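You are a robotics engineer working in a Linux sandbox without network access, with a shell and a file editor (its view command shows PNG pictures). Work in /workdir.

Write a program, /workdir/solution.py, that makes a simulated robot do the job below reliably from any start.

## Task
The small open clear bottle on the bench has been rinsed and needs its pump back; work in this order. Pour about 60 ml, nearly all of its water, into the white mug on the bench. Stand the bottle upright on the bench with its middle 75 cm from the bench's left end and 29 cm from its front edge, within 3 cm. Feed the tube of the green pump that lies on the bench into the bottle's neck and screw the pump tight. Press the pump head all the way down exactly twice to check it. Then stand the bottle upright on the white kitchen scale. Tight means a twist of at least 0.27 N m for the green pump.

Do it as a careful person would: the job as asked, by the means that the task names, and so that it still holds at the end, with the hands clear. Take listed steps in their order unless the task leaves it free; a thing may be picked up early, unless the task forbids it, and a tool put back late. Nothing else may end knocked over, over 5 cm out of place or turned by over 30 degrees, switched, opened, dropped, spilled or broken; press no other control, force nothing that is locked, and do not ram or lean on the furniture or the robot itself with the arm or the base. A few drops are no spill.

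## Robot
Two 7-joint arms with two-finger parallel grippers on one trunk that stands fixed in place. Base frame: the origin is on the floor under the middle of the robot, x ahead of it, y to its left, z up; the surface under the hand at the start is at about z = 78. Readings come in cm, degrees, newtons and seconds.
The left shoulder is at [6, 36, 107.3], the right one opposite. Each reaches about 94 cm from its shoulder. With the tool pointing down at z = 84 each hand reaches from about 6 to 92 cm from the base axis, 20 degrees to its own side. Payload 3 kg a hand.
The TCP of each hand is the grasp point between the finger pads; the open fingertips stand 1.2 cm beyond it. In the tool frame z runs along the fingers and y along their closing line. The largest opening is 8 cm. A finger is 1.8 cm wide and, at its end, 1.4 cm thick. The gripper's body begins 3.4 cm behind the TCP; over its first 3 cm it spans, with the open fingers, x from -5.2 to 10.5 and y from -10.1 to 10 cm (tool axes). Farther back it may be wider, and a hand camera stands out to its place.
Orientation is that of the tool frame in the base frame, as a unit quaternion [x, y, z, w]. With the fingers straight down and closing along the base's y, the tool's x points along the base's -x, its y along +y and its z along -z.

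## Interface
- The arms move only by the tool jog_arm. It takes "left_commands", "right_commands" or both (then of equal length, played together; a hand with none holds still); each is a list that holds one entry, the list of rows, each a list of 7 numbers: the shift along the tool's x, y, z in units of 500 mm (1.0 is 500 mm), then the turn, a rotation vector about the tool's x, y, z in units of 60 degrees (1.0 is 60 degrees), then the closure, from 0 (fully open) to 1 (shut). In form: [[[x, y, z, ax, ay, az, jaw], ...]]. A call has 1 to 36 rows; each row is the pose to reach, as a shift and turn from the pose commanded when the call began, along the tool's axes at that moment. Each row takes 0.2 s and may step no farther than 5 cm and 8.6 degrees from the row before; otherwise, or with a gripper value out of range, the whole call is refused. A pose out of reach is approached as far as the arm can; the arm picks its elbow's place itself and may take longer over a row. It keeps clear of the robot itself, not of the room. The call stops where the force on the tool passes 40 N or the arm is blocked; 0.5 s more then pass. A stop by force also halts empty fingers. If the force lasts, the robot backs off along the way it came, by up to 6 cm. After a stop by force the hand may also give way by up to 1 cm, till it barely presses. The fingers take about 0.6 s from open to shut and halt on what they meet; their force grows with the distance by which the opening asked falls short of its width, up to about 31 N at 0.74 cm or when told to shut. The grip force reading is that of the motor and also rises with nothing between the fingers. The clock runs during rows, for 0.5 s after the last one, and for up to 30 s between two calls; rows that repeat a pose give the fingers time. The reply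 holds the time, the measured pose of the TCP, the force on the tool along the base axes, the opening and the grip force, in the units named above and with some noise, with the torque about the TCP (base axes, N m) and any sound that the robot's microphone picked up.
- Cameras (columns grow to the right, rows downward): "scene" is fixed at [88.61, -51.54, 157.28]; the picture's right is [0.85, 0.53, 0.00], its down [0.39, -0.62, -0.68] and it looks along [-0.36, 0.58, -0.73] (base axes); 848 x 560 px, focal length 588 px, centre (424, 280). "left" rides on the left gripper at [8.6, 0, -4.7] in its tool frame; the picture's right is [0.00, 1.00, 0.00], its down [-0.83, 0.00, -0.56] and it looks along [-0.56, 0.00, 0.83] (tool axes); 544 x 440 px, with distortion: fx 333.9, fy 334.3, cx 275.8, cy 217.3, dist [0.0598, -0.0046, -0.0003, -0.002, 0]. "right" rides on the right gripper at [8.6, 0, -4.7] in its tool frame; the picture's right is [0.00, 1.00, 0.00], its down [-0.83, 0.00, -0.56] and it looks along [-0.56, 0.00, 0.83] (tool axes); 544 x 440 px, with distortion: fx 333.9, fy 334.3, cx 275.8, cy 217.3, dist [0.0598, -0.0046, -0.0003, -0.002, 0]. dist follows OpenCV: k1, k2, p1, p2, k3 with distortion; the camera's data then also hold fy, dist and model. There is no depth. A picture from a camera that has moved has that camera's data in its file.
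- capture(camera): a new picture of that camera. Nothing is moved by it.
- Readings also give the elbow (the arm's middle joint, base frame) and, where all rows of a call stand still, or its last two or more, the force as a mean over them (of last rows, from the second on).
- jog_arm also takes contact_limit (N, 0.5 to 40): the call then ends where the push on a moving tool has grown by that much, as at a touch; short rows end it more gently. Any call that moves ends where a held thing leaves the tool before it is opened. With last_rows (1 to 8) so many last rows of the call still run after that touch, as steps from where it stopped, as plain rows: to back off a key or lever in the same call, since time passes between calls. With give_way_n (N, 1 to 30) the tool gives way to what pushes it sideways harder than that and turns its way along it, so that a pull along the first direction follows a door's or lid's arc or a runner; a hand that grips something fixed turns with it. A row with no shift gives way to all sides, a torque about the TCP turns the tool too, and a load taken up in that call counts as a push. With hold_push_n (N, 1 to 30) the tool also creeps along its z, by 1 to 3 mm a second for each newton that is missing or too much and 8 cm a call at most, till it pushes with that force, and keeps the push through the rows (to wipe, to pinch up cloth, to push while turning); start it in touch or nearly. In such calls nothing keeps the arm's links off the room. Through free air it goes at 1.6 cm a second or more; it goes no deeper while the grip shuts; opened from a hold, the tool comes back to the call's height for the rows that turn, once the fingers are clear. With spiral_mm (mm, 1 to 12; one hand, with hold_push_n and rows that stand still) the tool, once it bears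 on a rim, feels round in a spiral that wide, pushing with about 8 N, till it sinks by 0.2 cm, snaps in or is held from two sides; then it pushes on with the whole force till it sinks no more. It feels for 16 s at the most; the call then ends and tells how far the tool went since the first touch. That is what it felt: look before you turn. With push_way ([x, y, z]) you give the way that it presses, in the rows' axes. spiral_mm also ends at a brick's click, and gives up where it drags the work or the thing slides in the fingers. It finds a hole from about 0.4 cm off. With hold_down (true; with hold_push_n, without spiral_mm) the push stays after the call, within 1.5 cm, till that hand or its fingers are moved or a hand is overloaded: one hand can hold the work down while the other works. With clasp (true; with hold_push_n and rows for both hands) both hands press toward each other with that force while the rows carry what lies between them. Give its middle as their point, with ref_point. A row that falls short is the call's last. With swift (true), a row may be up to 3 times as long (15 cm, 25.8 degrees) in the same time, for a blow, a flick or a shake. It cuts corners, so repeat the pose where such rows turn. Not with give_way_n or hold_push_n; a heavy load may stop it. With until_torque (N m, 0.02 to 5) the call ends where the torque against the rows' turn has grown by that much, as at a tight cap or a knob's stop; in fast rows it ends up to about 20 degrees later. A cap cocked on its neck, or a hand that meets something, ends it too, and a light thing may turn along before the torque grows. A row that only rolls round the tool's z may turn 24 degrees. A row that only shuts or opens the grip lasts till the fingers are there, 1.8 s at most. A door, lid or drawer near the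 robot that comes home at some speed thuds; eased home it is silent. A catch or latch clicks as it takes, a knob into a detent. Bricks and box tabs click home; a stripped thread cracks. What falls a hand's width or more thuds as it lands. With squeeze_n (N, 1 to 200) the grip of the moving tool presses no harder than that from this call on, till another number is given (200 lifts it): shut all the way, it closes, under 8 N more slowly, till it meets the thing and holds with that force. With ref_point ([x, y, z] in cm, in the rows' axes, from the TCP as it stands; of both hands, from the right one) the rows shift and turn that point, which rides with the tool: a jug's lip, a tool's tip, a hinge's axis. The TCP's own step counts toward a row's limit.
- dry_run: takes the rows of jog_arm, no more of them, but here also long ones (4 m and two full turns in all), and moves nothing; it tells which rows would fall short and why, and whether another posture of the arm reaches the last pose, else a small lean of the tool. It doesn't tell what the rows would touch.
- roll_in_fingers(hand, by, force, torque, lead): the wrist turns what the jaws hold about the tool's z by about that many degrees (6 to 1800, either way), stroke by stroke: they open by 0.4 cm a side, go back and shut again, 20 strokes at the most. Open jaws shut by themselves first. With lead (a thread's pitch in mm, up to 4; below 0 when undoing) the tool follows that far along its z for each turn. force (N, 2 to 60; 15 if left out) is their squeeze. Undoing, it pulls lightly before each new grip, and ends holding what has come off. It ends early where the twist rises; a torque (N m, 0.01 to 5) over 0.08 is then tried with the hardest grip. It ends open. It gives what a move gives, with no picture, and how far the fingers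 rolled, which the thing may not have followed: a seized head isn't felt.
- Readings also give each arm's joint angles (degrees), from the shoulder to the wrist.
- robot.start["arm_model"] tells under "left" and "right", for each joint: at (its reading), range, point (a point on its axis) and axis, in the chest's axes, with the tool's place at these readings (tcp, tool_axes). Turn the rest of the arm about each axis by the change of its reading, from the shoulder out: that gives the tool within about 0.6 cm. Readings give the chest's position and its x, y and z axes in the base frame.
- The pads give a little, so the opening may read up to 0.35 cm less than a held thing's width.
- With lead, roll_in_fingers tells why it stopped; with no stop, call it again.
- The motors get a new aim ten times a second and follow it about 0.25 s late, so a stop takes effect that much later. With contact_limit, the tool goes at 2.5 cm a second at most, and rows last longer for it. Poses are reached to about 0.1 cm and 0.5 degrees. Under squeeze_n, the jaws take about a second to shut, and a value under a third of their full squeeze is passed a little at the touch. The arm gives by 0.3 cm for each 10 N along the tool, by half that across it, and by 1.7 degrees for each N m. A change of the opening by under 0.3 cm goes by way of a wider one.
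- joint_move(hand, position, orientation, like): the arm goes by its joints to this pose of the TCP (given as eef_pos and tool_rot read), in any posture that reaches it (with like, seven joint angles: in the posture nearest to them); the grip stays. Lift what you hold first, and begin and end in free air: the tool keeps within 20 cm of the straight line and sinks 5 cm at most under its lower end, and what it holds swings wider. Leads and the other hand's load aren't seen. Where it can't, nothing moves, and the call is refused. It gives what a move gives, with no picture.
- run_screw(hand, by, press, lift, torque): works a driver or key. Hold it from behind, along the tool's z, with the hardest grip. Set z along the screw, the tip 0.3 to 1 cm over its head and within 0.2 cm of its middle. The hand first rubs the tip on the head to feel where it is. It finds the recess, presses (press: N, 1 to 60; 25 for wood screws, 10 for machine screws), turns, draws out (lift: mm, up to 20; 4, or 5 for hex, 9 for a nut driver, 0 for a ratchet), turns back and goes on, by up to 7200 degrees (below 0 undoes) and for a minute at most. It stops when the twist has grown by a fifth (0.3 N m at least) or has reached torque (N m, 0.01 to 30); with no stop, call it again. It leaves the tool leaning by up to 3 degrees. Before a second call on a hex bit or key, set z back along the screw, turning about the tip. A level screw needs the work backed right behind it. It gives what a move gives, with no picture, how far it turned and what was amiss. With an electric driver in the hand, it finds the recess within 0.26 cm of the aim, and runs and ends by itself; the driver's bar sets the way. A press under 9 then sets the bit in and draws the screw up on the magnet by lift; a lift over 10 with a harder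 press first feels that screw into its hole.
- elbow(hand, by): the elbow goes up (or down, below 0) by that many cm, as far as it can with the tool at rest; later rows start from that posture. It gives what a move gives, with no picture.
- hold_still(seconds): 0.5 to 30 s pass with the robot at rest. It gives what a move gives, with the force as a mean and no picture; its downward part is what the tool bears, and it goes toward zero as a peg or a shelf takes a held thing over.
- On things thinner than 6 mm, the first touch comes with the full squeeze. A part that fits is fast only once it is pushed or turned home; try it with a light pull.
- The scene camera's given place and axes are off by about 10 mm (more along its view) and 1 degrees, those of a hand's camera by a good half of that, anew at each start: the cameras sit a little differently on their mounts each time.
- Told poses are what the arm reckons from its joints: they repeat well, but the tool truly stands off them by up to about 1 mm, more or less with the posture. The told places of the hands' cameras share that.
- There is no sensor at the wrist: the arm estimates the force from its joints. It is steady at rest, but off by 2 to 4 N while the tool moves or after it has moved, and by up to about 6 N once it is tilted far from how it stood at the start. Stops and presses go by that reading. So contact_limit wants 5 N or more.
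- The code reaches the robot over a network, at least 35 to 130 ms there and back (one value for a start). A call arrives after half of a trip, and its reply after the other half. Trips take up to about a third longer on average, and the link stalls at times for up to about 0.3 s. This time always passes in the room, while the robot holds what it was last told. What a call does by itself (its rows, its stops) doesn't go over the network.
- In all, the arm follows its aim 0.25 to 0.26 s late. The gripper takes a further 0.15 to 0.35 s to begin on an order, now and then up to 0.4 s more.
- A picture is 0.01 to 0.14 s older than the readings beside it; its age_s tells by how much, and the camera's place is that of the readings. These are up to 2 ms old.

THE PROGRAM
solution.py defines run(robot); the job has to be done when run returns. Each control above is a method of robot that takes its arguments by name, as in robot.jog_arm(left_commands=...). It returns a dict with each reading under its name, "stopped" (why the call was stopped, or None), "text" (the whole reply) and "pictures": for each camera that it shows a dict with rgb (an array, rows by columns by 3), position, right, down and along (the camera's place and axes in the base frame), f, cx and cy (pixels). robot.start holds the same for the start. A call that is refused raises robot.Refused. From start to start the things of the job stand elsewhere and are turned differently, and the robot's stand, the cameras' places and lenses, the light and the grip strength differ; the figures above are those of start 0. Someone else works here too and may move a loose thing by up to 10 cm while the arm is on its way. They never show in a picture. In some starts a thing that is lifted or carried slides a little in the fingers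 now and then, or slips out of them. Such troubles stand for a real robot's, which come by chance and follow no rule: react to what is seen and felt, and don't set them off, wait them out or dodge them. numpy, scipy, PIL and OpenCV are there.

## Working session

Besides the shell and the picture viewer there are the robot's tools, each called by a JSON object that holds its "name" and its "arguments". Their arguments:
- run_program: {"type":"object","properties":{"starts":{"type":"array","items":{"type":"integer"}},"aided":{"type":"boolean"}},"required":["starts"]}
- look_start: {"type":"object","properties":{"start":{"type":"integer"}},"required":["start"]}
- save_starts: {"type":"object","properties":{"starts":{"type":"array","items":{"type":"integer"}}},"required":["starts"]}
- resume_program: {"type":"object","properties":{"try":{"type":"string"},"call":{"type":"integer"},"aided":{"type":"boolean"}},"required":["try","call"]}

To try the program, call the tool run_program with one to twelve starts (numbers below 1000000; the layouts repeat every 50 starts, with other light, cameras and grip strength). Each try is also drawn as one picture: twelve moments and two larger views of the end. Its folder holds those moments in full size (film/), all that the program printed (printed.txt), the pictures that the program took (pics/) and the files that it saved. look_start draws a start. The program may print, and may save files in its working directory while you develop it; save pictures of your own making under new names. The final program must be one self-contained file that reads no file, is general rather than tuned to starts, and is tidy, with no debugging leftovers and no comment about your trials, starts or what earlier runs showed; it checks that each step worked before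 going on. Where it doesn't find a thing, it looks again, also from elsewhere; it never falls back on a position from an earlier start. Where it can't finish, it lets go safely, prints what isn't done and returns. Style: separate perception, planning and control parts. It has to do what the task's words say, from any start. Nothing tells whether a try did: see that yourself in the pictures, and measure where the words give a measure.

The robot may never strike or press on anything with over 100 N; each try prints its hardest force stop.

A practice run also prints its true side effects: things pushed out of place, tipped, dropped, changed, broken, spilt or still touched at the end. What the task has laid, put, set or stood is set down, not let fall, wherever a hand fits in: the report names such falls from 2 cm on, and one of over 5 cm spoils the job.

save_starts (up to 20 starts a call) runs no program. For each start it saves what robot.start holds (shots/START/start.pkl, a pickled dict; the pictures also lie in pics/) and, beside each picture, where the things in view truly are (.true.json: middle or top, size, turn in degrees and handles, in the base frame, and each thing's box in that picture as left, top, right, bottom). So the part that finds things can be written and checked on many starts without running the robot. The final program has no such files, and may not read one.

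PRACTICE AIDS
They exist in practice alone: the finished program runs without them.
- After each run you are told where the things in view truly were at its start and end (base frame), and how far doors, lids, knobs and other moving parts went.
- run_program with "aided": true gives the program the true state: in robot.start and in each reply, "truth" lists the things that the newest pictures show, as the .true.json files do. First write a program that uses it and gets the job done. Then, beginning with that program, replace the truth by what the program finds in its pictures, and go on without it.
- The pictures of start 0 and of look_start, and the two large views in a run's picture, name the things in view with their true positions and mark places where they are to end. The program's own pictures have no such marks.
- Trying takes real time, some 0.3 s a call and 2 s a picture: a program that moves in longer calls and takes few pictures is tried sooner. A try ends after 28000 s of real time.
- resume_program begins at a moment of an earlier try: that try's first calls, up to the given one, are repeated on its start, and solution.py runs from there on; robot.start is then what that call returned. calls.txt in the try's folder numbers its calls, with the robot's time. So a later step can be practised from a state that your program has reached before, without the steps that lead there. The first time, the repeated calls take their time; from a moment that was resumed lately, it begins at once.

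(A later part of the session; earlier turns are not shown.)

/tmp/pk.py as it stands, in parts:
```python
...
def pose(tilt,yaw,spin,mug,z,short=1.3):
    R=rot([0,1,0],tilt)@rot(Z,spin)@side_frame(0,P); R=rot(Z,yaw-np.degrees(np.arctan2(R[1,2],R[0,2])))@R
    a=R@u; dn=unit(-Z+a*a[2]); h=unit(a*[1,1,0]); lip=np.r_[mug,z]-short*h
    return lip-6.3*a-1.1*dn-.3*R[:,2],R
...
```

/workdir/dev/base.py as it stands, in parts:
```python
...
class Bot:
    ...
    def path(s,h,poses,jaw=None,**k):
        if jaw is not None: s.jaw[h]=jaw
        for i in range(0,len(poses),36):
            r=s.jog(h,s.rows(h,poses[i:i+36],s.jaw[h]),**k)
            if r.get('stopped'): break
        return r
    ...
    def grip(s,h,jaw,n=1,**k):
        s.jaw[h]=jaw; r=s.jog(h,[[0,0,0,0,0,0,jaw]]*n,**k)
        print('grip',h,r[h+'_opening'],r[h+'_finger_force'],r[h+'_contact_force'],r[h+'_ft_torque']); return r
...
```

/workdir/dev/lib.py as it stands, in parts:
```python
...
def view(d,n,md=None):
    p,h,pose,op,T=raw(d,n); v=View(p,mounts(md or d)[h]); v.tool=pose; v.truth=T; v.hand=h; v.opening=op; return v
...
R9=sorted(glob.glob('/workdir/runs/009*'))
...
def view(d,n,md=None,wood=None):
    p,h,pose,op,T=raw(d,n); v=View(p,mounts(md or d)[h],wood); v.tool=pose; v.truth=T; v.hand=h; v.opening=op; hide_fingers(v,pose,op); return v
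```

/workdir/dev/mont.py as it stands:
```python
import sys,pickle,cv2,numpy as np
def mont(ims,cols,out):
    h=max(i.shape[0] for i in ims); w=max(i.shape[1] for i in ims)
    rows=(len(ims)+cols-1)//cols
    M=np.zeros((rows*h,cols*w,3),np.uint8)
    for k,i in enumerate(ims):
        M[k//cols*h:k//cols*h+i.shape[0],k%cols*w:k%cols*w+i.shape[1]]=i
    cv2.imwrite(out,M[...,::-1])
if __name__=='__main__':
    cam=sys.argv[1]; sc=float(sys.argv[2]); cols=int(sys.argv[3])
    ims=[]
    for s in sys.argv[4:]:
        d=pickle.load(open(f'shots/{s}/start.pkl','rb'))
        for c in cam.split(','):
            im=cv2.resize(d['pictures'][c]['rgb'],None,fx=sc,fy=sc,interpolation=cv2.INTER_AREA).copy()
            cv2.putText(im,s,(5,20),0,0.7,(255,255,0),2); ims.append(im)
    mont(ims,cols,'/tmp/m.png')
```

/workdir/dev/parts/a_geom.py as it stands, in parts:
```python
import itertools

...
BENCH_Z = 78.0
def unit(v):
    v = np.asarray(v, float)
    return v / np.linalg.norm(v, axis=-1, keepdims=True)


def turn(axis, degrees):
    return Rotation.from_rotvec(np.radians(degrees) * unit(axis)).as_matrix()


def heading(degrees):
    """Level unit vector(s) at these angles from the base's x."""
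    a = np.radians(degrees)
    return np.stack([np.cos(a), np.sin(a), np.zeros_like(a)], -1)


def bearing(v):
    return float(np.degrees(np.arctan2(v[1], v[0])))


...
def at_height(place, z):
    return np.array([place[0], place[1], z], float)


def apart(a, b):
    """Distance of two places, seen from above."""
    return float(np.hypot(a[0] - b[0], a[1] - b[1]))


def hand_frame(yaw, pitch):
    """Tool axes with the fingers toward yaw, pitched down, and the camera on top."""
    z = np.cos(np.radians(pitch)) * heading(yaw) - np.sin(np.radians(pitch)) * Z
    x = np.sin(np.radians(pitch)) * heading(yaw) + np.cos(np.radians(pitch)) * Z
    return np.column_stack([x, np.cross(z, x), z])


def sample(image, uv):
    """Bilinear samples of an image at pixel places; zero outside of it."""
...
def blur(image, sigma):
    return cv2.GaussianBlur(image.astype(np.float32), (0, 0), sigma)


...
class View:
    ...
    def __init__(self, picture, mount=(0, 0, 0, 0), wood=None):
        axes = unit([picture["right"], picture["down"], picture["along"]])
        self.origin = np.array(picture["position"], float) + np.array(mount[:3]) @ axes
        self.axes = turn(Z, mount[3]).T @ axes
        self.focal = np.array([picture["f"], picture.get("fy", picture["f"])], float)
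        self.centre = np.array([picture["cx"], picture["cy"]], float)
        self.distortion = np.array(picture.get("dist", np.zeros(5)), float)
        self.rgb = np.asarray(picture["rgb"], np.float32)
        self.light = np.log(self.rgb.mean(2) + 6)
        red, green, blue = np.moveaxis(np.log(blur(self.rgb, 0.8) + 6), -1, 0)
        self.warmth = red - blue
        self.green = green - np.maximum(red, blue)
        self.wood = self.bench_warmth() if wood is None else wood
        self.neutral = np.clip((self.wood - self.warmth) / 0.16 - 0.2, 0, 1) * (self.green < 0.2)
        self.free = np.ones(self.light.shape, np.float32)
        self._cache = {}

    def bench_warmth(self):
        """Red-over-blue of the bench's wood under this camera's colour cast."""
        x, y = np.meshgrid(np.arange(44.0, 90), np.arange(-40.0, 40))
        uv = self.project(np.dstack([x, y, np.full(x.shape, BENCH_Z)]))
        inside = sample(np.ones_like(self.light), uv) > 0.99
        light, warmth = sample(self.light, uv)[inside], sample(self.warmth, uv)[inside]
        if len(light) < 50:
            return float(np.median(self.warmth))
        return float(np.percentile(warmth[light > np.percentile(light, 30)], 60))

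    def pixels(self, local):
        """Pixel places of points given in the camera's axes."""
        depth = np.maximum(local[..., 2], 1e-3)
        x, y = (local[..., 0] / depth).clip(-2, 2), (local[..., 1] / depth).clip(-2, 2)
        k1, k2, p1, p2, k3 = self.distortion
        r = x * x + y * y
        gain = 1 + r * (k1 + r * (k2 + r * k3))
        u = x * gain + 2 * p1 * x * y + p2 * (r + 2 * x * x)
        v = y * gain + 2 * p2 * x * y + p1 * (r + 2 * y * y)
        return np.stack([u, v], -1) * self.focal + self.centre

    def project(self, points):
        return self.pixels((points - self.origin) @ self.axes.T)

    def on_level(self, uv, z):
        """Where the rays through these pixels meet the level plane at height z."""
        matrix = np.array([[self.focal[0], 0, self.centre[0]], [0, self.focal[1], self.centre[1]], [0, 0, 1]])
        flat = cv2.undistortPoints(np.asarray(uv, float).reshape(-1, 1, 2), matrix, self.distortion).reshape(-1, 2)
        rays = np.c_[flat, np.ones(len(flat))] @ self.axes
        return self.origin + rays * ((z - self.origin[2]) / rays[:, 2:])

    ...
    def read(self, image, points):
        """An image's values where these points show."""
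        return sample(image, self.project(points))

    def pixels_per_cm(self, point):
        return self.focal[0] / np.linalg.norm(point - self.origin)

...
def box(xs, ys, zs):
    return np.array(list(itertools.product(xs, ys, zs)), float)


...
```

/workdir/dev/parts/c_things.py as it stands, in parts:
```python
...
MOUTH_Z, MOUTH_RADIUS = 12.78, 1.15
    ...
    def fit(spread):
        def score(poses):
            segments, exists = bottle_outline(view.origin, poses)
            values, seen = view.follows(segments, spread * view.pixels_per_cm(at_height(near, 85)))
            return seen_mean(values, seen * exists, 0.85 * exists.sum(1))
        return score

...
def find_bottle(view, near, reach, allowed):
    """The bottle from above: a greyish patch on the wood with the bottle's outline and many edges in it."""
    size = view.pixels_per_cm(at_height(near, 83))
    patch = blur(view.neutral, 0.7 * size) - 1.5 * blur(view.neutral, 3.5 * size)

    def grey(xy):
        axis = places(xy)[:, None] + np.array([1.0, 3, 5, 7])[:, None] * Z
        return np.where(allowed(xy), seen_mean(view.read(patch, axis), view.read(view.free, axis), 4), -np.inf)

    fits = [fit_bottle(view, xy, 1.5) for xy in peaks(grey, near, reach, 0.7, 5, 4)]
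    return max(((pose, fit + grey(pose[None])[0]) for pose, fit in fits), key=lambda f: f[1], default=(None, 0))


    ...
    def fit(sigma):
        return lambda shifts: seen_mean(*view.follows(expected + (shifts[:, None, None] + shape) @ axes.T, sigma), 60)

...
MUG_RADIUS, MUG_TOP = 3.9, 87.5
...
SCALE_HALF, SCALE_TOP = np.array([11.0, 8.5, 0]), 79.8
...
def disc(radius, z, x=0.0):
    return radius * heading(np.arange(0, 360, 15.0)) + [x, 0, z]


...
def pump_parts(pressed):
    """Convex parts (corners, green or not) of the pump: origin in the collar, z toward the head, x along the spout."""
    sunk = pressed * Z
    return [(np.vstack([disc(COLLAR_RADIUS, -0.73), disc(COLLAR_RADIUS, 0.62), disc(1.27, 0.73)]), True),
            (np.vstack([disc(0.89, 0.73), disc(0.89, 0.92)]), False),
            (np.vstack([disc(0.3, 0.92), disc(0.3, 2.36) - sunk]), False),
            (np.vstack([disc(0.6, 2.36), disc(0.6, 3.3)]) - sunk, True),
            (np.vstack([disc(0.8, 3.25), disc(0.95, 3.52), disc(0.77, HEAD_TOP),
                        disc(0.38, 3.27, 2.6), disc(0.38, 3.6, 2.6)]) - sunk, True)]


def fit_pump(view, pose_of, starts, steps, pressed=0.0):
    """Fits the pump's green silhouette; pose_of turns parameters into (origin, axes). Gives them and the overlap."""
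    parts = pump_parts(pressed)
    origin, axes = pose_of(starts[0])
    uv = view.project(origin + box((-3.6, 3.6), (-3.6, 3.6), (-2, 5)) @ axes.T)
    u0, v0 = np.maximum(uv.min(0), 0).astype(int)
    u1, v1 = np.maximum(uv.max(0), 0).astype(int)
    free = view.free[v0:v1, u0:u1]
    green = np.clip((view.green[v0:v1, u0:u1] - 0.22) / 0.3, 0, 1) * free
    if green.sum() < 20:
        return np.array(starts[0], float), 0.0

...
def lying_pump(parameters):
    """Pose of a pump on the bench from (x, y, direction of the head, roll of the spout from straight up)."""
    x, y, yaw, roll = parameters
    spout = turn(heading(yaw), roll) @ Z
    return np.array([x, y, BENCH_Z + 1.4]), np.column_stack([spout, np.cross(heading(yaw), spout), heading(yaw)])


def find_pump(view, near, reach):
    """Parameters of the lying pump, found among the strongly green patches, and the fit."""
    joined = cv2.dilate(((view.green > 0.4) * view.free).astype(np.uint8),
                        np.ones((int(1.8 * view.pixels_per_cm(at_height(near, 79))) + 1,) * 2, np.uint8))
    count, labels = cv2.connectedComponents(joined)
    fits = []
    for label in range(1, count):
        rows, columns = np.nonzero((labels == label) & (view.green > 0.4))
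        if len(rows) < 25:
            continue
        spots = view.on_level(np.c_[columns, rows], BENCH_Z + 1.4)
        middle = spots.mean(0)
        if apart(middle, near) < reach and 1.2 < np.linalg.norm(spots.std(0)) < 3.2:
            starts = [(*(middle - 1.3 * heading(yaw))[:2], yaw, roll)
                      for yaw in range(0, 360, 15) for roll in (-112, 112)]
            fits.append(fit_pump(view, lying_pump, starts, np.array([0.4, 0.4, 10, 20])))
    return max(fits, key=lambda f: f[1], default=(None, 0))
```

```bash
cd /workdir && python3 - <<'E'
f='dev/parts/a_geom.py'; s=open(f).read()
s=s.replace("self.wood = self.bench_warmth() if wood is None else wood","self.wood, self.wood_light = wood or self.bench_colour()")
a=s.index('    def bench_warmth'); b=s.index('    def pixels(self')
s=s[:a]+'''    def bench_colour(self):
        """Warmth (red over blue) and brightness of the bench's wood under this camera's colour cast."""
        uv = self.project(box(np.arange(44.0, 90), np.arange(-40.0, 40), (BENCH_Z,)))
        inside = sample(np.ones_like(self.light), uv) > 0.99
        if inside.sum() < 50:
            return float(np.median(self.warmth)), float(np.median(self.light))
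        light, warmth = sample(self.light, uv)[inside], sample(self.warmth, uv)[inside]
        return float(np.percentile(warmth[light > np.percentile(light, 30)], 60)), float(np.percentile(light, 60))

'''+s[b:]
open(f,'w').write(s)
f='dev/parts/c_things.py'; s=open(f).read()
s=s.replace('''with the bottle's outline and many edges in it."""''','''with the bottle's outline, and the fit."""''')
s=s.replace('''3.5 * size)
''','''3.5 * size)
    patch -= 1.5 * np.maximum(blur(view.light, 0.5 * size) - view.wood_light, 0)
''')
a=s.index('def find_pump(view')
s=s[:a]+'''def standing_pump(parameters):
    """Pose of an upright pump from (x, y, z of the collar, direction of the spout)."""
    return np.array(parameters[:3]), turn(Z, parameters[3])


def green_patches(view, near, reach, z):
    """Middles, taken to be at height z, of the strongly green patches that are about as large as the pump."""
    green = (view.green > 0.4) & (view.free > 0)
    gap = int(1.8 * view.pixels_per_cm(at_height(near, z))) + 1
    count, labels = cv2.connectedComponents(cv2.dilate(green.astype(np.uint8), np.ones((gap, gap), np.uint8)))
    for label in range(1, count):
        rows, columns = np.nonzero((labels == label) & green)
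        if len(rows) >= 25:
            spots = view.on_level(np.c_[columns, rows], z)
            if apart(spots.mean(0), near) < reach and 0.8 < np.linalg.norm(spots.std(0)) < 4.5:
                yield spots.mean(0)


def find_pump(view, near, reach):
    """Parameters of the pump lying on the bench, and the fit."""
    fits = [fit_pump(view, lying_pump, [(*(middle - 1.3 * heading(yaw))[:2], yaw, roll)
                                        for yaw in range(0, 360, 15) for roll in (-112, 112)], [0.4, 0.4, 10, 20])
            for middle in green_patches(view, near, reach, BENCH_Z + 1.4)]
    return max(fits, key=lambda f: f[1], default=(None, 0))


def find_fitted_pump(view, near, reach):
    """Parameters of the pump upright on its bottle, with the collar at about near's height, and the fit."""
    def pose_of(parameters):
        return standing_pump((*parameters[:2], near[2], parameters[2]))

    fits = [fit_pump(view, pose_of, [(*(middle - 0.4 * heading(yaw))[:2], yaw) for yaw in range(0, 360, 30)],
                     [0.4, 0.4, 20]) for middle in green_patches(view, near, reach, near[2] + 1.6)]
    return max(fits, key=lambda f: f[1], default=(None, 0))


def held_pump(parameters):
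    """Pose of the pump in the tool's axes from (x, z of the collar, pitch of its axis, roll of the spout)."""
    x, z, pitch, roll = parameters
    return np.array([x, 0, z]), hand_frame(0, pitch).T @ turn(Z, roll)


def find_held_pump(view, tool, expected):
    """Parameters of the pump between the fingers, and the fit."""
    def pose_of(parameters):
        origin, axes = held_pump(parameters)
        return tool[0] + tool[1] @ origin, tool[1] @ axes

    starts = [expected + np.array([x, z, 0, roll]) for x in (0, -0.6) for z in (0, 0.5) for roll in range(0, 360, 30)]
    return fit_pump(view, pose_of, starts, [0.2, 0.15, 3, 10])
'''
s=s.replace("def fit_pump(view, pose_of, starts, steps, pressed=0.0):","def fit_pump(view, pose_of, starts, steps, pressed=0.0):").replace("    parts = pump_parts(pressed)\n","    parts, steps = pump_parts(pressed), np.array(steps)\n")
s=s.replace('''                        disc(0.38, 3.27, 2.6), disc(0.38, 3.6, 2.6)]) - sunk, True)]''','''                        disc(0.38, 3.27, 2.6), disc(0.38, 3.6, 2.6)]) - sunk, True)]''')
open(f,'w').write(s)
E
cat > dev/parts/d_plan.py <<'E'


SIDES = {"left": 1, "right": -1}
CAMERA = np.array([8.6, 0, -4.7])
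PAD_MIDDLE = 0.3
PUMP_PITCH = 14
THREAD_LEAD, THREAD_DEPTH, SEATED = 0.33, 0.5, -0.4

Grip = namedtuple("Grip", "yaw pitch height lead")
Solid = namedtuple("Solid", "middle yaw half radius top")


def filled(xs, ys, zs, step=1.5):
    return box(*(np.linspace(low, high, int((high - low) / step) + 2) for low, high in (xs, ys, zs)))


HAND_POINTS = np.vstack([
    filled((-1, 1), (-5.4, 5.4), (-3.4, 1.2)), filled((-2.3, 2.3), (-10.1, 10.1), (-6, -3.4)),
    filled((-3.2, 3.2), (-10.1, 10.1), (-10, -6)), filled((-5.2, -2), (-2.3, 2.3), (-8, -3.4)),
    filled((7, 10.5), (-1.5, 1.5), (-7, -3.4)), *(disc(5.5, z) for z in range(-26, -10, 3))])


def clearance(poses, solids):
    """Least distance of the hand, at any of these poses, from upright solids with rounded footprints."""
    points = np.vstack([tcp + HAND_POINTS @ axes.T for tcp, axes in poses])
    least = np.inf
    for solid in solids:
        local = ((points - at_height(solid.middle, 0)) @ turn(Z, solid.yaw))[:, :2]
        aside = np.linalg.norm(np.maximum(np.abs(local) - solid.half, 0), axis=1) - solid.radius
        above = points[:, 2] - solid.top
        outside = np.hypot(np.maximum(aside, 0), np.maximum(above, 0))
        least = min(least, (outside + np.minimum(np.maximum(aside, above), 0)).min())
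    return least


def mug_solids(mug):
    """The mug, and the ring that its handle may be anywhere in."""
    return [Solid(mug, 0, 0, MUG_RADIUS, MUG_TOP), Solid(mug, 0, 0, 7.8, MUG_TOP - 1)]


def scale_solid(scale):
    return Solid(scale, scale[2], SCALE_HALF[:2], 0, SCALE_TOP + 0.4)


def pump_solid(pump):
    return Solid(at_height(pump, 0) - 4 * heading(pump[2]), pump[2], np.array([6.5, 0]), 2.5, BENCH_Z + 3)


def bottle_solid(bottle):
    return Solid(bottle, 0, 0, 2.5, BENCH_Z + MOUTH_Z)


def shoulder(side):
    return np.array([6.0, 36.0 * SIDES[side], 107.3])


def seen_from_shoulder(side, place):
    return bearing(at_height(place, 0) - shoulder(side))


def goal_on_bench(corner, inward):
    return corner + 29 * heading(inward) - 75 * heading(inward + 90)


def camera_pose(eye, yaw, pitch):
    """Tool pose that puts the hand's camera at eye; it looks straight down at a pitch of 56."""
    axes = hand_frame(yaw, pitch)
    return np.asarray(eye, float) - axes @ CAMERA, axes


def park_pose(side):
    return np.array([50.0, 42.0 * SIDES[side], 118.0]), hand_frame(180, 90)


def corner_poses():
    return [camera_pose(eye, 180, 58) for eye in ((45, 45, 130), (45, 60, 132), (35, 50, 136), (55, 32, 132))]


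def survey_poses(side, goal):
    """Places to look over the work from, the likeliest first."""
    offsets = {"left": ((-5, 14, 74), (-2, 12, 92), (-8, 2, 62), (-2, 26, 80)),
               "right": ((-5, -20, 78), (-2, -16, 94), (-8, -6, 62), (-2, -32, 80))}[side]
    return [camera_pose(at_height(goal, 128) + (x, y, 0), 180, pitch) for x, y, pitch in offsets]


def pour_grips(side, place):
    """Backhand grips, which leave the wrist room to tip the bottle."""
    sign = SIDES[side]
    return [Grip(seen_from_shoulder(side, place) + sign * (58 + more), 8, 6.5, sign)
            for more in (0, 10, -10, 20, -20, 30, 40)]


def hold_grips():
    """Low, level grips of the left hand, which leave the right one room at the neck."""
    return [Grip(yaw, 0, 6.2, -1) for yaw in (-60, -50, -70, -42, -80, -90)]


def grip_pose(foot, grip, back=0.0, up=0.0):
    return foot + (grip.height + up) * Z - (PAD_MIDDLE + back) * heading(grip.yaw), hand_frame(grip.yaw, grip.pitch)


def grip_approach(foot, grip):
    """Poses from looking down on the bottle, by way of looking at its side, to the grip."""
    between = grip_pose(foot, grip, 12, 9)[0], hand_frame(grip.yaw + 12 * grip.lead, 30)
    return [camera_pose(foot + 30 * Z, grip.yaw + 35 * grip.lead, 56), between,
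            grip_pose(foot, grip, 9, 1.5), grip_pose(foot, grip)]


def carried_to(foot, grip, mouth):
    """Tool pose that has the held bottle, with its mouth there in the tool's axes, upright on foot."""
    axes = hand_frame(grip.yaw, grip.pitch)
    return foot + MOUTH_Z * Z - axes @ mouth, axes


POUR_STYLES = ((40, 56, 64), (34, 58, 70), (28, 62, 76), (48, 62, 76), (20, 65, 80))


def pour_pose(side, grip, mouth, mug, style, tilt):
    """Tool pose with the bottle tipped by tilt and its lip over the mug; the hand stays above the handle."""
    sign, (outward, spin, last_spin) = SIDES[side], style
    upright = hand_frame(0, grip.pitch)
    axes = turn(Y, tilt) @ turn(Z, sign * np.interp(tilt, (85, 115), (spin, last_spin))) @ upright
    axes = turn(Z, seen_from_shoulder(side, mug) + sign * outward - bearing(axes[:, 2])) @ axes
    along = axes @ upright.T @ Z
    height = np.interp(tilt, (30, 50, 70, 90, 115), (12.5, 10, 7, 4.8, 3)) + 0.08 * (spin - 56)
    lip = at_height(mug, MUG_TOP + height) - 1.3 * unit(along * (1, 1, 0))
    return lip - MOUTH_RADIUS * unit(along * along[2] - Z) - axes @ mouth, axes


def mug_lookout(side, grip, mouth, mug, style):
    """A pose on the way to pouring from which the mug shows beside the held bottle."""
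    tcp, axes = pour_pose(side, grip, mouth, mug, style, 30)
    return tcp - 11 * unit(axes[:, 2] * (1, 1, 0)) + 3 * Z, axes


def pump_approach(pump):
    """Poses from looking down on the lying pump to gripping its collar, the camera on the head's side."""
    collar, axes = lying_pump(pump)[0], hand_frame(pump[2], 90 + PUMP_PITCH)
    at = collar + 0.25 * Z
    return [camera_pose(collar + 30 * Z + 8 * heading(pump[2]), pump[2], 74),
            (at + 13 * Z + 3 * heading(pump[2]), axes), (at + 4 * Z, axes), (at, axes)]


def pump_upright(collar, yaw, held):
    """Tool pose that has the held pump upright with its collar there."""
    axes = hand_frame(yaw, held[2])
    return collar - axes @ held_pump(held)[0], axes


def swung(pose, pivot, degrees, drop):
    """The pose turned about the upright through pivot, and lowered."""
    rotation = turn(Z, degrees)
    return pivot + rotation @ (pose[0] - pivot) - drop * Z, rotation @ pose[1]


def interpolated(start, poses, step, angle):
    """Poses along straight lines through the given ones, no farther apart than step and angle."""
    dense = []
    for (p0, r0), (p1, r1) in zip([start] + list(poses), poses):
        rotation = Rotation.from_matrix(r0.T @ r1).as_rotvec()
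        count = int(np.ceil(max(np.linalg.norm(p1 - p0) / step, np.degrees(np.linalg.norm(rotation)) / angle, 1)))
        dense += [(p0 + (p1 - p0) * share, r0 @ Rotation.from_rotvec(rotation * share).as_matrix())
                  for share in np.arange(1, count + 1) / count]
    return dense


def angle_between(a, b):
    return float(np.degrees(Rotation.from_matrix(a.T @ b).magnitude()))
E
sed -i 's/^import itertools/import itertools\nfrom collections import namedtuple/' dev/parts/a_geom.py
cat > /tmp/z.py <<'E'
import sys; sys.path.insert(0,'/workdir/dev')
from lib import *
v=view(R9[0],'lifted'); tcp,R=v.tool; Rc=v.axes@R; oc=R.T@(v.origin-tcp); print(oc)
g=pour_grips('left',[55,10])[0]; up=hand_frame(0,8).T@Z; mouth=6.28*up+hand_frame(0,8).T@[.3,0,0]; mug=np.array([80.,3])
def uvs(pose):
    P=(at_height(mug,87.5)+disc(3.9,0)-pose[0])@pose[1]; return v.pixels((P-oc)@Rc.T)
for st in POUR_STYLES[:3]:
  for n,p in(('look',mug_lookout('left',g,mouth,mug,st)),*[(t,pour_pose('left',g,mouth,mug,st,t)) for t in(30,50,65)]):
    u=uvs(p); print(st,n,u.min(0).round(),u.max(0).round(),p[0]-at_height(mug,0))
  print(' clear',[round(float(clearance([pour_pose('left',g,mouth,mug,st,t)],mug_solids(mug))),1) for t in(30,50,70,80,90,100,115)])
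R0='/workdir/runs/005_start0'
for n in('c2','c3','c4','c5'):
    v=view(R0,n); p,q=find_held_pump(v,v.tool,np.array([0,.25,14,0])); t=v.truth['green pump']; print(n,p,q,t['tilt'])
for k,n in((6,'e5'),(7,'k0_80'),(7,'k2_110')):
    v=view('/workdir/runs/00%d_start0'%k,n); p,q=find_held_pump(v,v.tool,np.array([0,.25,14,0])); t=v.truth['green pump']; print(n,p,q,t['tilt'],v.opening)
E
python3 /tmp/z.py
```

```text
[ 8.09 -0.2  -5.22]
(40, 56, 64) look [315. 112.] [428. 204.] [-14.53   0.92  98.22]
(40, 56, 64) 30 [350. 212.] [552. 387.] [-3.95  3.95 95.22]
(40, 56, 64) 50 [392.  94.] [669. 307.] [-3.98  5.71 94.47]
(40, 56, 64) 65 [403. -52.] [802. 253.] [-3.23  6.83 93.79]
 clear [4.2, 2.7, 1.9, 1.8, 1.8, 1.7, 1.8]
(34, 58, 70) look [319. 118.] [433. 209.] [-14.21   2.54  98.38]
(34, 58, 70) 30 [356. 217.] [559. 394.] [-3.37  4.44 95.38]
(34, 58, 70) 50 [400.  99.] [687. 315.] [-3.2   6.18 94.63]
(34, 58, 70) 65 [413. -48.] [825. 260.] [-2.38  7.16 93.94]
 clear [4.1, 2.6, 1.8, 1.5, 1.5, 1.3, 1.5]
(28, 62, 76) look [327. 129.] [441. 220.] [-13.55   4.17  98.69]
(28, 62, 76) 30 [365. 228.] [577. 410.] [-2.57  4.93 95.69]
(28, 62, 76) 50 [415. 111.] [720. 332.] [-2.21  6.58 94.93]
(28, 62, 76) 65 [433. -40.] [887. 275.] [-1.38  7.41 94.25]
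 clear [4.1, 2.2, 1.4, 1.0, 1.0, 0.9, 1.2]
c2 [  0.13   0.25  16.61 292.43] 0.8613789677619934 90
c3 [  0.08   0.26  16.34 293.03] 0.9206417798995972 90
c4 [ -0.04   0.31  15.48 292.73] 0.9144375324249268 91
c5 [  0.06   0.25  16.01 292.39] 0.7381414771080017 1
e5 [  0.     0.33  16.45 292.67] 0.8230985999107361 1 2.77
k0_80 [  0.04   0.11  15.09 198.36] 0.6662846803665161 0 2.8
k2_110 [ -0.05  -0.31  13.1  183.53] 0.5612284541130066 0 2.8
```

```bash
cd /workdir; ls; ls dev dev/parts; wc dev/parts/*; cat dev/parts/a_geom.py dev/parts/b_mount.py
```

```text
dev
pics
runs
shots
solution.py
start0
dev:
across.py
base.py
cam.py
e1.py
e2.py
e3.py
e4.py
e5.py
e6.py
e7.py
kin.py
lib.py
mont.py
parts
pourk.py
pourk2.py
pourk3.py
pourk4.py
show.py
summ.py

dev/parts:
a_geom.py
b_mount.py
c_things.py
d_plan.py
  212  1086  8914 dev/parts/a_geom.py
   38   278  1949 dev/parts/b_mount.py
  270  1784 13858 dev/parts/c_things.py
  168   969  6775 dev/parts/d_plan.py
  688  4117 31496 total
import itertools
from collections import namedtuple

import cv2
import numpy as np
from scipy.optimize import minimize
from scipy.spatial.transform import Rotation

X, Y, Z = np.eye(3)
BENCH_Z = 78.0


def unit(v):
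    v = np.asarray(v, float)
    return v / np.linalg.norm(v, axis=-1, keepdims=True)


def turn(axis, degrees):
    return Rotation.from_rotvec(np.radians(degrees) * unit(axis)).as_matrix()


def heading(degrees):
    """Level unit vector(s) at these angles from the base's x."""
    a = np.radians(degrees)
    return np.stack([np.cos(a), np.sin(a), np.zeros_like(a)], -1)


def bearing(v):
    return float(np.degrees(np.arctan2(v[1], v[0])))


def wrap(degrees):
    return (degrees + 180) % 360 - 180


def at_height(place, z):
    return np.array([place[0], place[1], z], float)


def apart(a, b):
    """Distance of two places, seen from above."""
    return float(np.hypot(a[0] - b[0], a[1] - b[1]))


def hand_frame(yaw, pitch):
    """Tool axes with the fingers toward yaw, pitched down, and the camera on top."""
    z = np.cos(np.radians(pitch)) * heading(yaw) - np.sin(np.radians(pitch)) * Z
    x = np.sin(np.radians(pitch)) * heading(yaw) + np.cos(np.radians(pitch)) * Z
    return np.column_stack([x, np.cross(z, x), z])


def sample(image, uv):
    """Bilinear samples of an image at pixel places; zero outside of it."""
    flat = np.nan_to_num(uv.reshape(-1, 2), nan=-9.0).clip(-9, 9999).astype(np.float32)
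    count = len(flat)
    flat = np.pad(flat, ((0, -count % 1024), (0, 0))).reshape(-1, 1024, 2)
    values = cv2.remap(image, flat, None, cv2.INTER_LINEAR)
    return values.reshape((-1,) + image.shape[2:])[:count].reshape(uv.shape[:-1] + image.shape[2:])


def blur(image, sigma):
    return cv2.GaussianBlur(image.astype(np.float32), (0, 0), sigma)


def search(score, centre, span, step):
    """Best (parameters, score) on a grid; score takes an array with one candidate in each row."""
    axes = [c + s * np.arange(-round(w / s), round(w / s) + 1) for c, w, s in zip(centre, span, step)]
    grid = np.array(list(itertools.product(*axes)))
    values = np.concatenate([score(grid[i:i + 2000]) for i in range(0, len(grid), 2000)])
    return grid[values.argmax()], float(values.max())


def refine(score, centre, step, rounds=4):
    """Climbs from centre in steps that halve each round."""
    best, step = np.array(centre, float), np.array(step, float)
    offsets = np.array(list(itertools.product((0, -1, 1), repeat=len(best))))
    for _ in range(rounds):
        for _ in range(6):
            values = score(best + offsets * step)
            best = best + offsets[values.argmax()] * step
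            if values.argmax() == 0:
                break
        step = step / 2
    return best, float(values.max())


class View:
    """A picture and the camera model that maps the base frame into it."""

    def __init__(self, picture, mount=(0, 0, 0, 0), wood=None):
        axes = unit([picture["right"], picture["down"], picture["along"]])
        self.origin = np.array(picture["position"], float) + np.array(mount[:3]) @ axes
        self.axes = turn(Z, mount[3]).T @ axes
        self.focal = np.array([picture["f"], picture.get("fy", picture["f"])], float)
        self.centre = np.array([picture["cx"], picture["cy"]], float)
        self.distortion = np.array(picture.get("dist", np.zeros(5)), float)
        self.rgb = np.asarray(picture["rgb"], np.float32)
        self.light = np.log(self.rgb.mean(2) + 6)
        red, green, blue = np.moveaxis(np.log(blur(self.rgb, 0.8) + 6), -1, 0)
        self.warmth = red - blue
        self.green = green - np.maximum(red, blue)
        self.wood, self.wood_light = wood or self.bench_colour()
        self.neutral = np.clip((self.wood - self.warmth) / 0.16 - 0.2, 0, 1) * (self.green < 0.2)
        self.free = np.ones(self.light.shape, np.float32)
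        self._cache = {}

    def bench_colour(self):
        """Warmth (red over blue) and brightness of the bench's wood under this camera's colour cast."""
        uv = self.project(box(np.arange(44.0, 90), np.arange(-40.0, 40), (BENCH_Z,)))
        inside = sample(np.ones_like(self.light), uv) > 0.99
        if inside.sum() < 50:
            return float(np.median(self.warmth)), float(np.median(self.light))
        light, warmth = sample(self.light, uv)[inside], sample(self.warmth, uv)[inside]
        return float(np.percentile(warmth[light > np.percentile(light, 30)], 60)), float(np.percentile(light, 60))

    def pixels(self, local):
        """Pixel places of points given in the camera's axes."""
        depth = np.maximum(local[..., 2], 1e-3)
        x, y = (local[..., 0] / depth).clip(-2, 2), (local[..., 1] / depth).clip(-2, 2)
        k1, k2, p1, p2, k3 = self.distortion
        r = x * x + y * y
        gain = 1 + r * (k1 + r * (k2 + r * k3))
        u = x * gain + 2 * p1 * x * y + p2 * (r + 2 * x * x)
        v = y * gain + 2 * p2 * x * y + p1 * (r + 2 * y * y)
        return np.stack([u, v], -1) * self.focal + self.centre

    def project(self, points):
        return self.pixels((points - self.origin) @ self.axes.T)

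    def on_level(self, uv, z):
        """Where the rays through these pixels meet the level plane at height z."""
        matrix = np.array([[self.focal[0], 0, self.centre[0]], [0, self.focal[1], self.centre[1]], [0, 0, 1]])
        flat = cv2.undistortPoints(np.asarray(uv, float).reshape(-1, 1, 2), matrix, self.distortion).reshape(-1, 2)
        rays = np.c_[flat, np.ones(len(flat))] @ self.axes
        return self.origin + rays * ((z - self.origin[2]) / rays[:, 2:])

    def hide(self, solid):
        """Marks what lies behind a convex solid (its corners, base frame) as unseen."""
        corners = np.round(self.project(solid)).astype(np.int32)
        cv2.fillConvexPoly(self.free, cv2.convexHull(corners), 0)

    def read(self, image, points):
        """An image's values where these points show."""
        return sample(image, self.project(points))

    def pixels_per_cm(self, point):
        return self.focal[0] / np.linalg.norm(point - self.origin)

    def slope(self, sigma):
        """Gradient of the log brightness, in steps per blur width."""
        if ("slope", sigma) not in self._cache:
            smooth = blur(self.light, sigma)
            self._cache["slope", sigma] = np.dstack(np.gradient(smooth)[::-1]) * np.float32(2.5 * sigma)
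        return self._cache["slope", sigma]

    def lines(self, sigma):
        """Direction (as a doubled angle) and clearness of edges of either sign, spread by sigma."""
        sigma = max(round(sigma * 2) / 2, 0.5)
        if ("lines", sigma) not in self._cache:
            gx, gy = np.moveaxis(self.slope(1.0), -1, 0)
            tensor = blur(np.dstack([gx * gx - gy * gy, 2 * gx * gy, gx * gx + gy * gy]), 0.8)
            grain = 6 * np.percentile(tensor[..., 2], 40) + 0.002
            self._cache["lines", sigma] = blur(tensor[..., :2] / (tensor[..., 2:] + grain), sigma)
        return self._cache["lines", sigma]

    def follows(self, segments, sigma):
        """How well edges run along each segment (1 is best, 0 is chance), and whether it is in sight."""
        uv = self.project(segments)
        middle, normal = across(uv[..., 0, :], uv[..., 1, :])
        nx, ny = normal[..., 0], normal[..., 1]
        field = sample(self.lines(sigma), middle)
        return field[..., 0] * (nx * nx - ny * ny) + field[..., 1] * 2 * nx * ny, sample(self.free, middle)


def across(uv_a, uv_b):
    """Middles and unit normals of short picture segments."""
    along = uv_b - uv_a
    along = along / (np.linalg.norm(along, axis=-1, keepdims=True) + 1e-9)
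    return (uv_a + uv_b) / 2, np.stack([along[..., 1], -along[..., 0]], -1)


def ring(radius, z, count=36, start=0, end=360):
    """Segments along a level circle about the z axis."""
    points = radius * heading(np.linspace(start, end, count + 1)) + z * Z
    return np.stack([points[:-1], points[1:]], 1)


def box(xs, ys, zs):
    return np.array(list(itertools.product(xs, ys, zs)), float)


def seen_mean(values, seen, least):
    """Mean of the values that are in sight; with fewer than `least` of them it fades out."""
    return (values * seen).sum(-1) / np.maximum(seen.sum(-1), least)


def places(xy, z=BENCH_Z):
    return np.c_[xy[:, :2], np.full(len(xy), z)]


def peaks(score, centre, reach, step, count, gap):
    """The best few (x, y) of a score, at least gap apart, in a square about centre."""
    offsets = np.arange(-reach, reach + step / 2, step)
    grid = np.array(centre[:2]) + np.array(list(itertools.product(offsets, offsets)))
    values = np.concatenate([score(grid[i:i + 2000]) for i in range(0, len(grid), 2000)])
    found = []
    for _ in range(count):
        if values.max() == -np.inf:
            break
        found.append(grid[values.argmax()])
        values[np.linalg.norm(grid - found[-1], axis=1) < gap] = -np.inf
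    return found


def pad_outline(opening):
    """Segments (tool axes) along the finger pads' outline as the hand camera sees it, dark side in."""
    half, side, tip, round_, back = opening / 2, 0.86, 1.2, 0.46, -0.53
    corner = [(round_ * (1 - np.sin(a)) - side, half, tip - round_ * (1 - np.cos(a)))
              for a in np.radians([0, 20, 40, 60, 80])]
    lines = [[(0.665, half + d, 1.117) for d in np.linspace(0.8, 0.1, 8)],
             corner + [(-side, half, 0.62)],
             [(-side, half, back + d) for d in np.linspace(0.6, 0.1, 4)],
             [(-side, half + d, back) for d in np.linspace(0.1, 0.7, 4)]]
    segments = np.array([pair for line in lines for pair in zip(line[:-1], line[1:])])
    return np.concatenate([segments, segments[:, ::-1] * [1, -1, 1]])


def find_mount(shots):
    """Shift (camera axes) and roll of a hand camera on its mount, from (picture, tool pose, opening) shots."""
    seen = []
    for picture, (tcp, axes), opening in shots:
        view = View(picture)
        seen.append((view, (tcp + pad_outline(opening) @ axes.T - view.origin) @ view.axes.T))

    def fit(sigma):
        def score(mounts):
            cos, sin = (f(np.radians(mounts[:, 3]))[:, None, None] for f in (np.cos, np.sin))
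            total = 0
            for view, pads in seen:
                x, y, z = np.moveaxis(pads - mounts[:, None, None, :3], -1, 0)
                uv = view.pixels(np.stack([cos * x + sin * y, cos * y - sin * x, z], -1))
                middle, normal = across(uv[:, :, 0], uv[:, :, 1])
                step = -(sample(view.slope(sigma), middle) * normal).sum(-1)
                total = total + (step / (np.abs(step) + 1)).mean(1)
            return total / len(seen)
        return score

    mount, _ = search(fit(4), [0, 0, 0, 0], [1.4, 1.4, 2.4, 0], [0.14, 0.14, 0.3, 1])
    mount, _ = refine(fit(2.5), mount, [0.08, 0.08, 0.12, 0.5], 2)
    return refine(fit(1.2), mount, [0.03, 0.03, 0.05, 0.3], 3)
```

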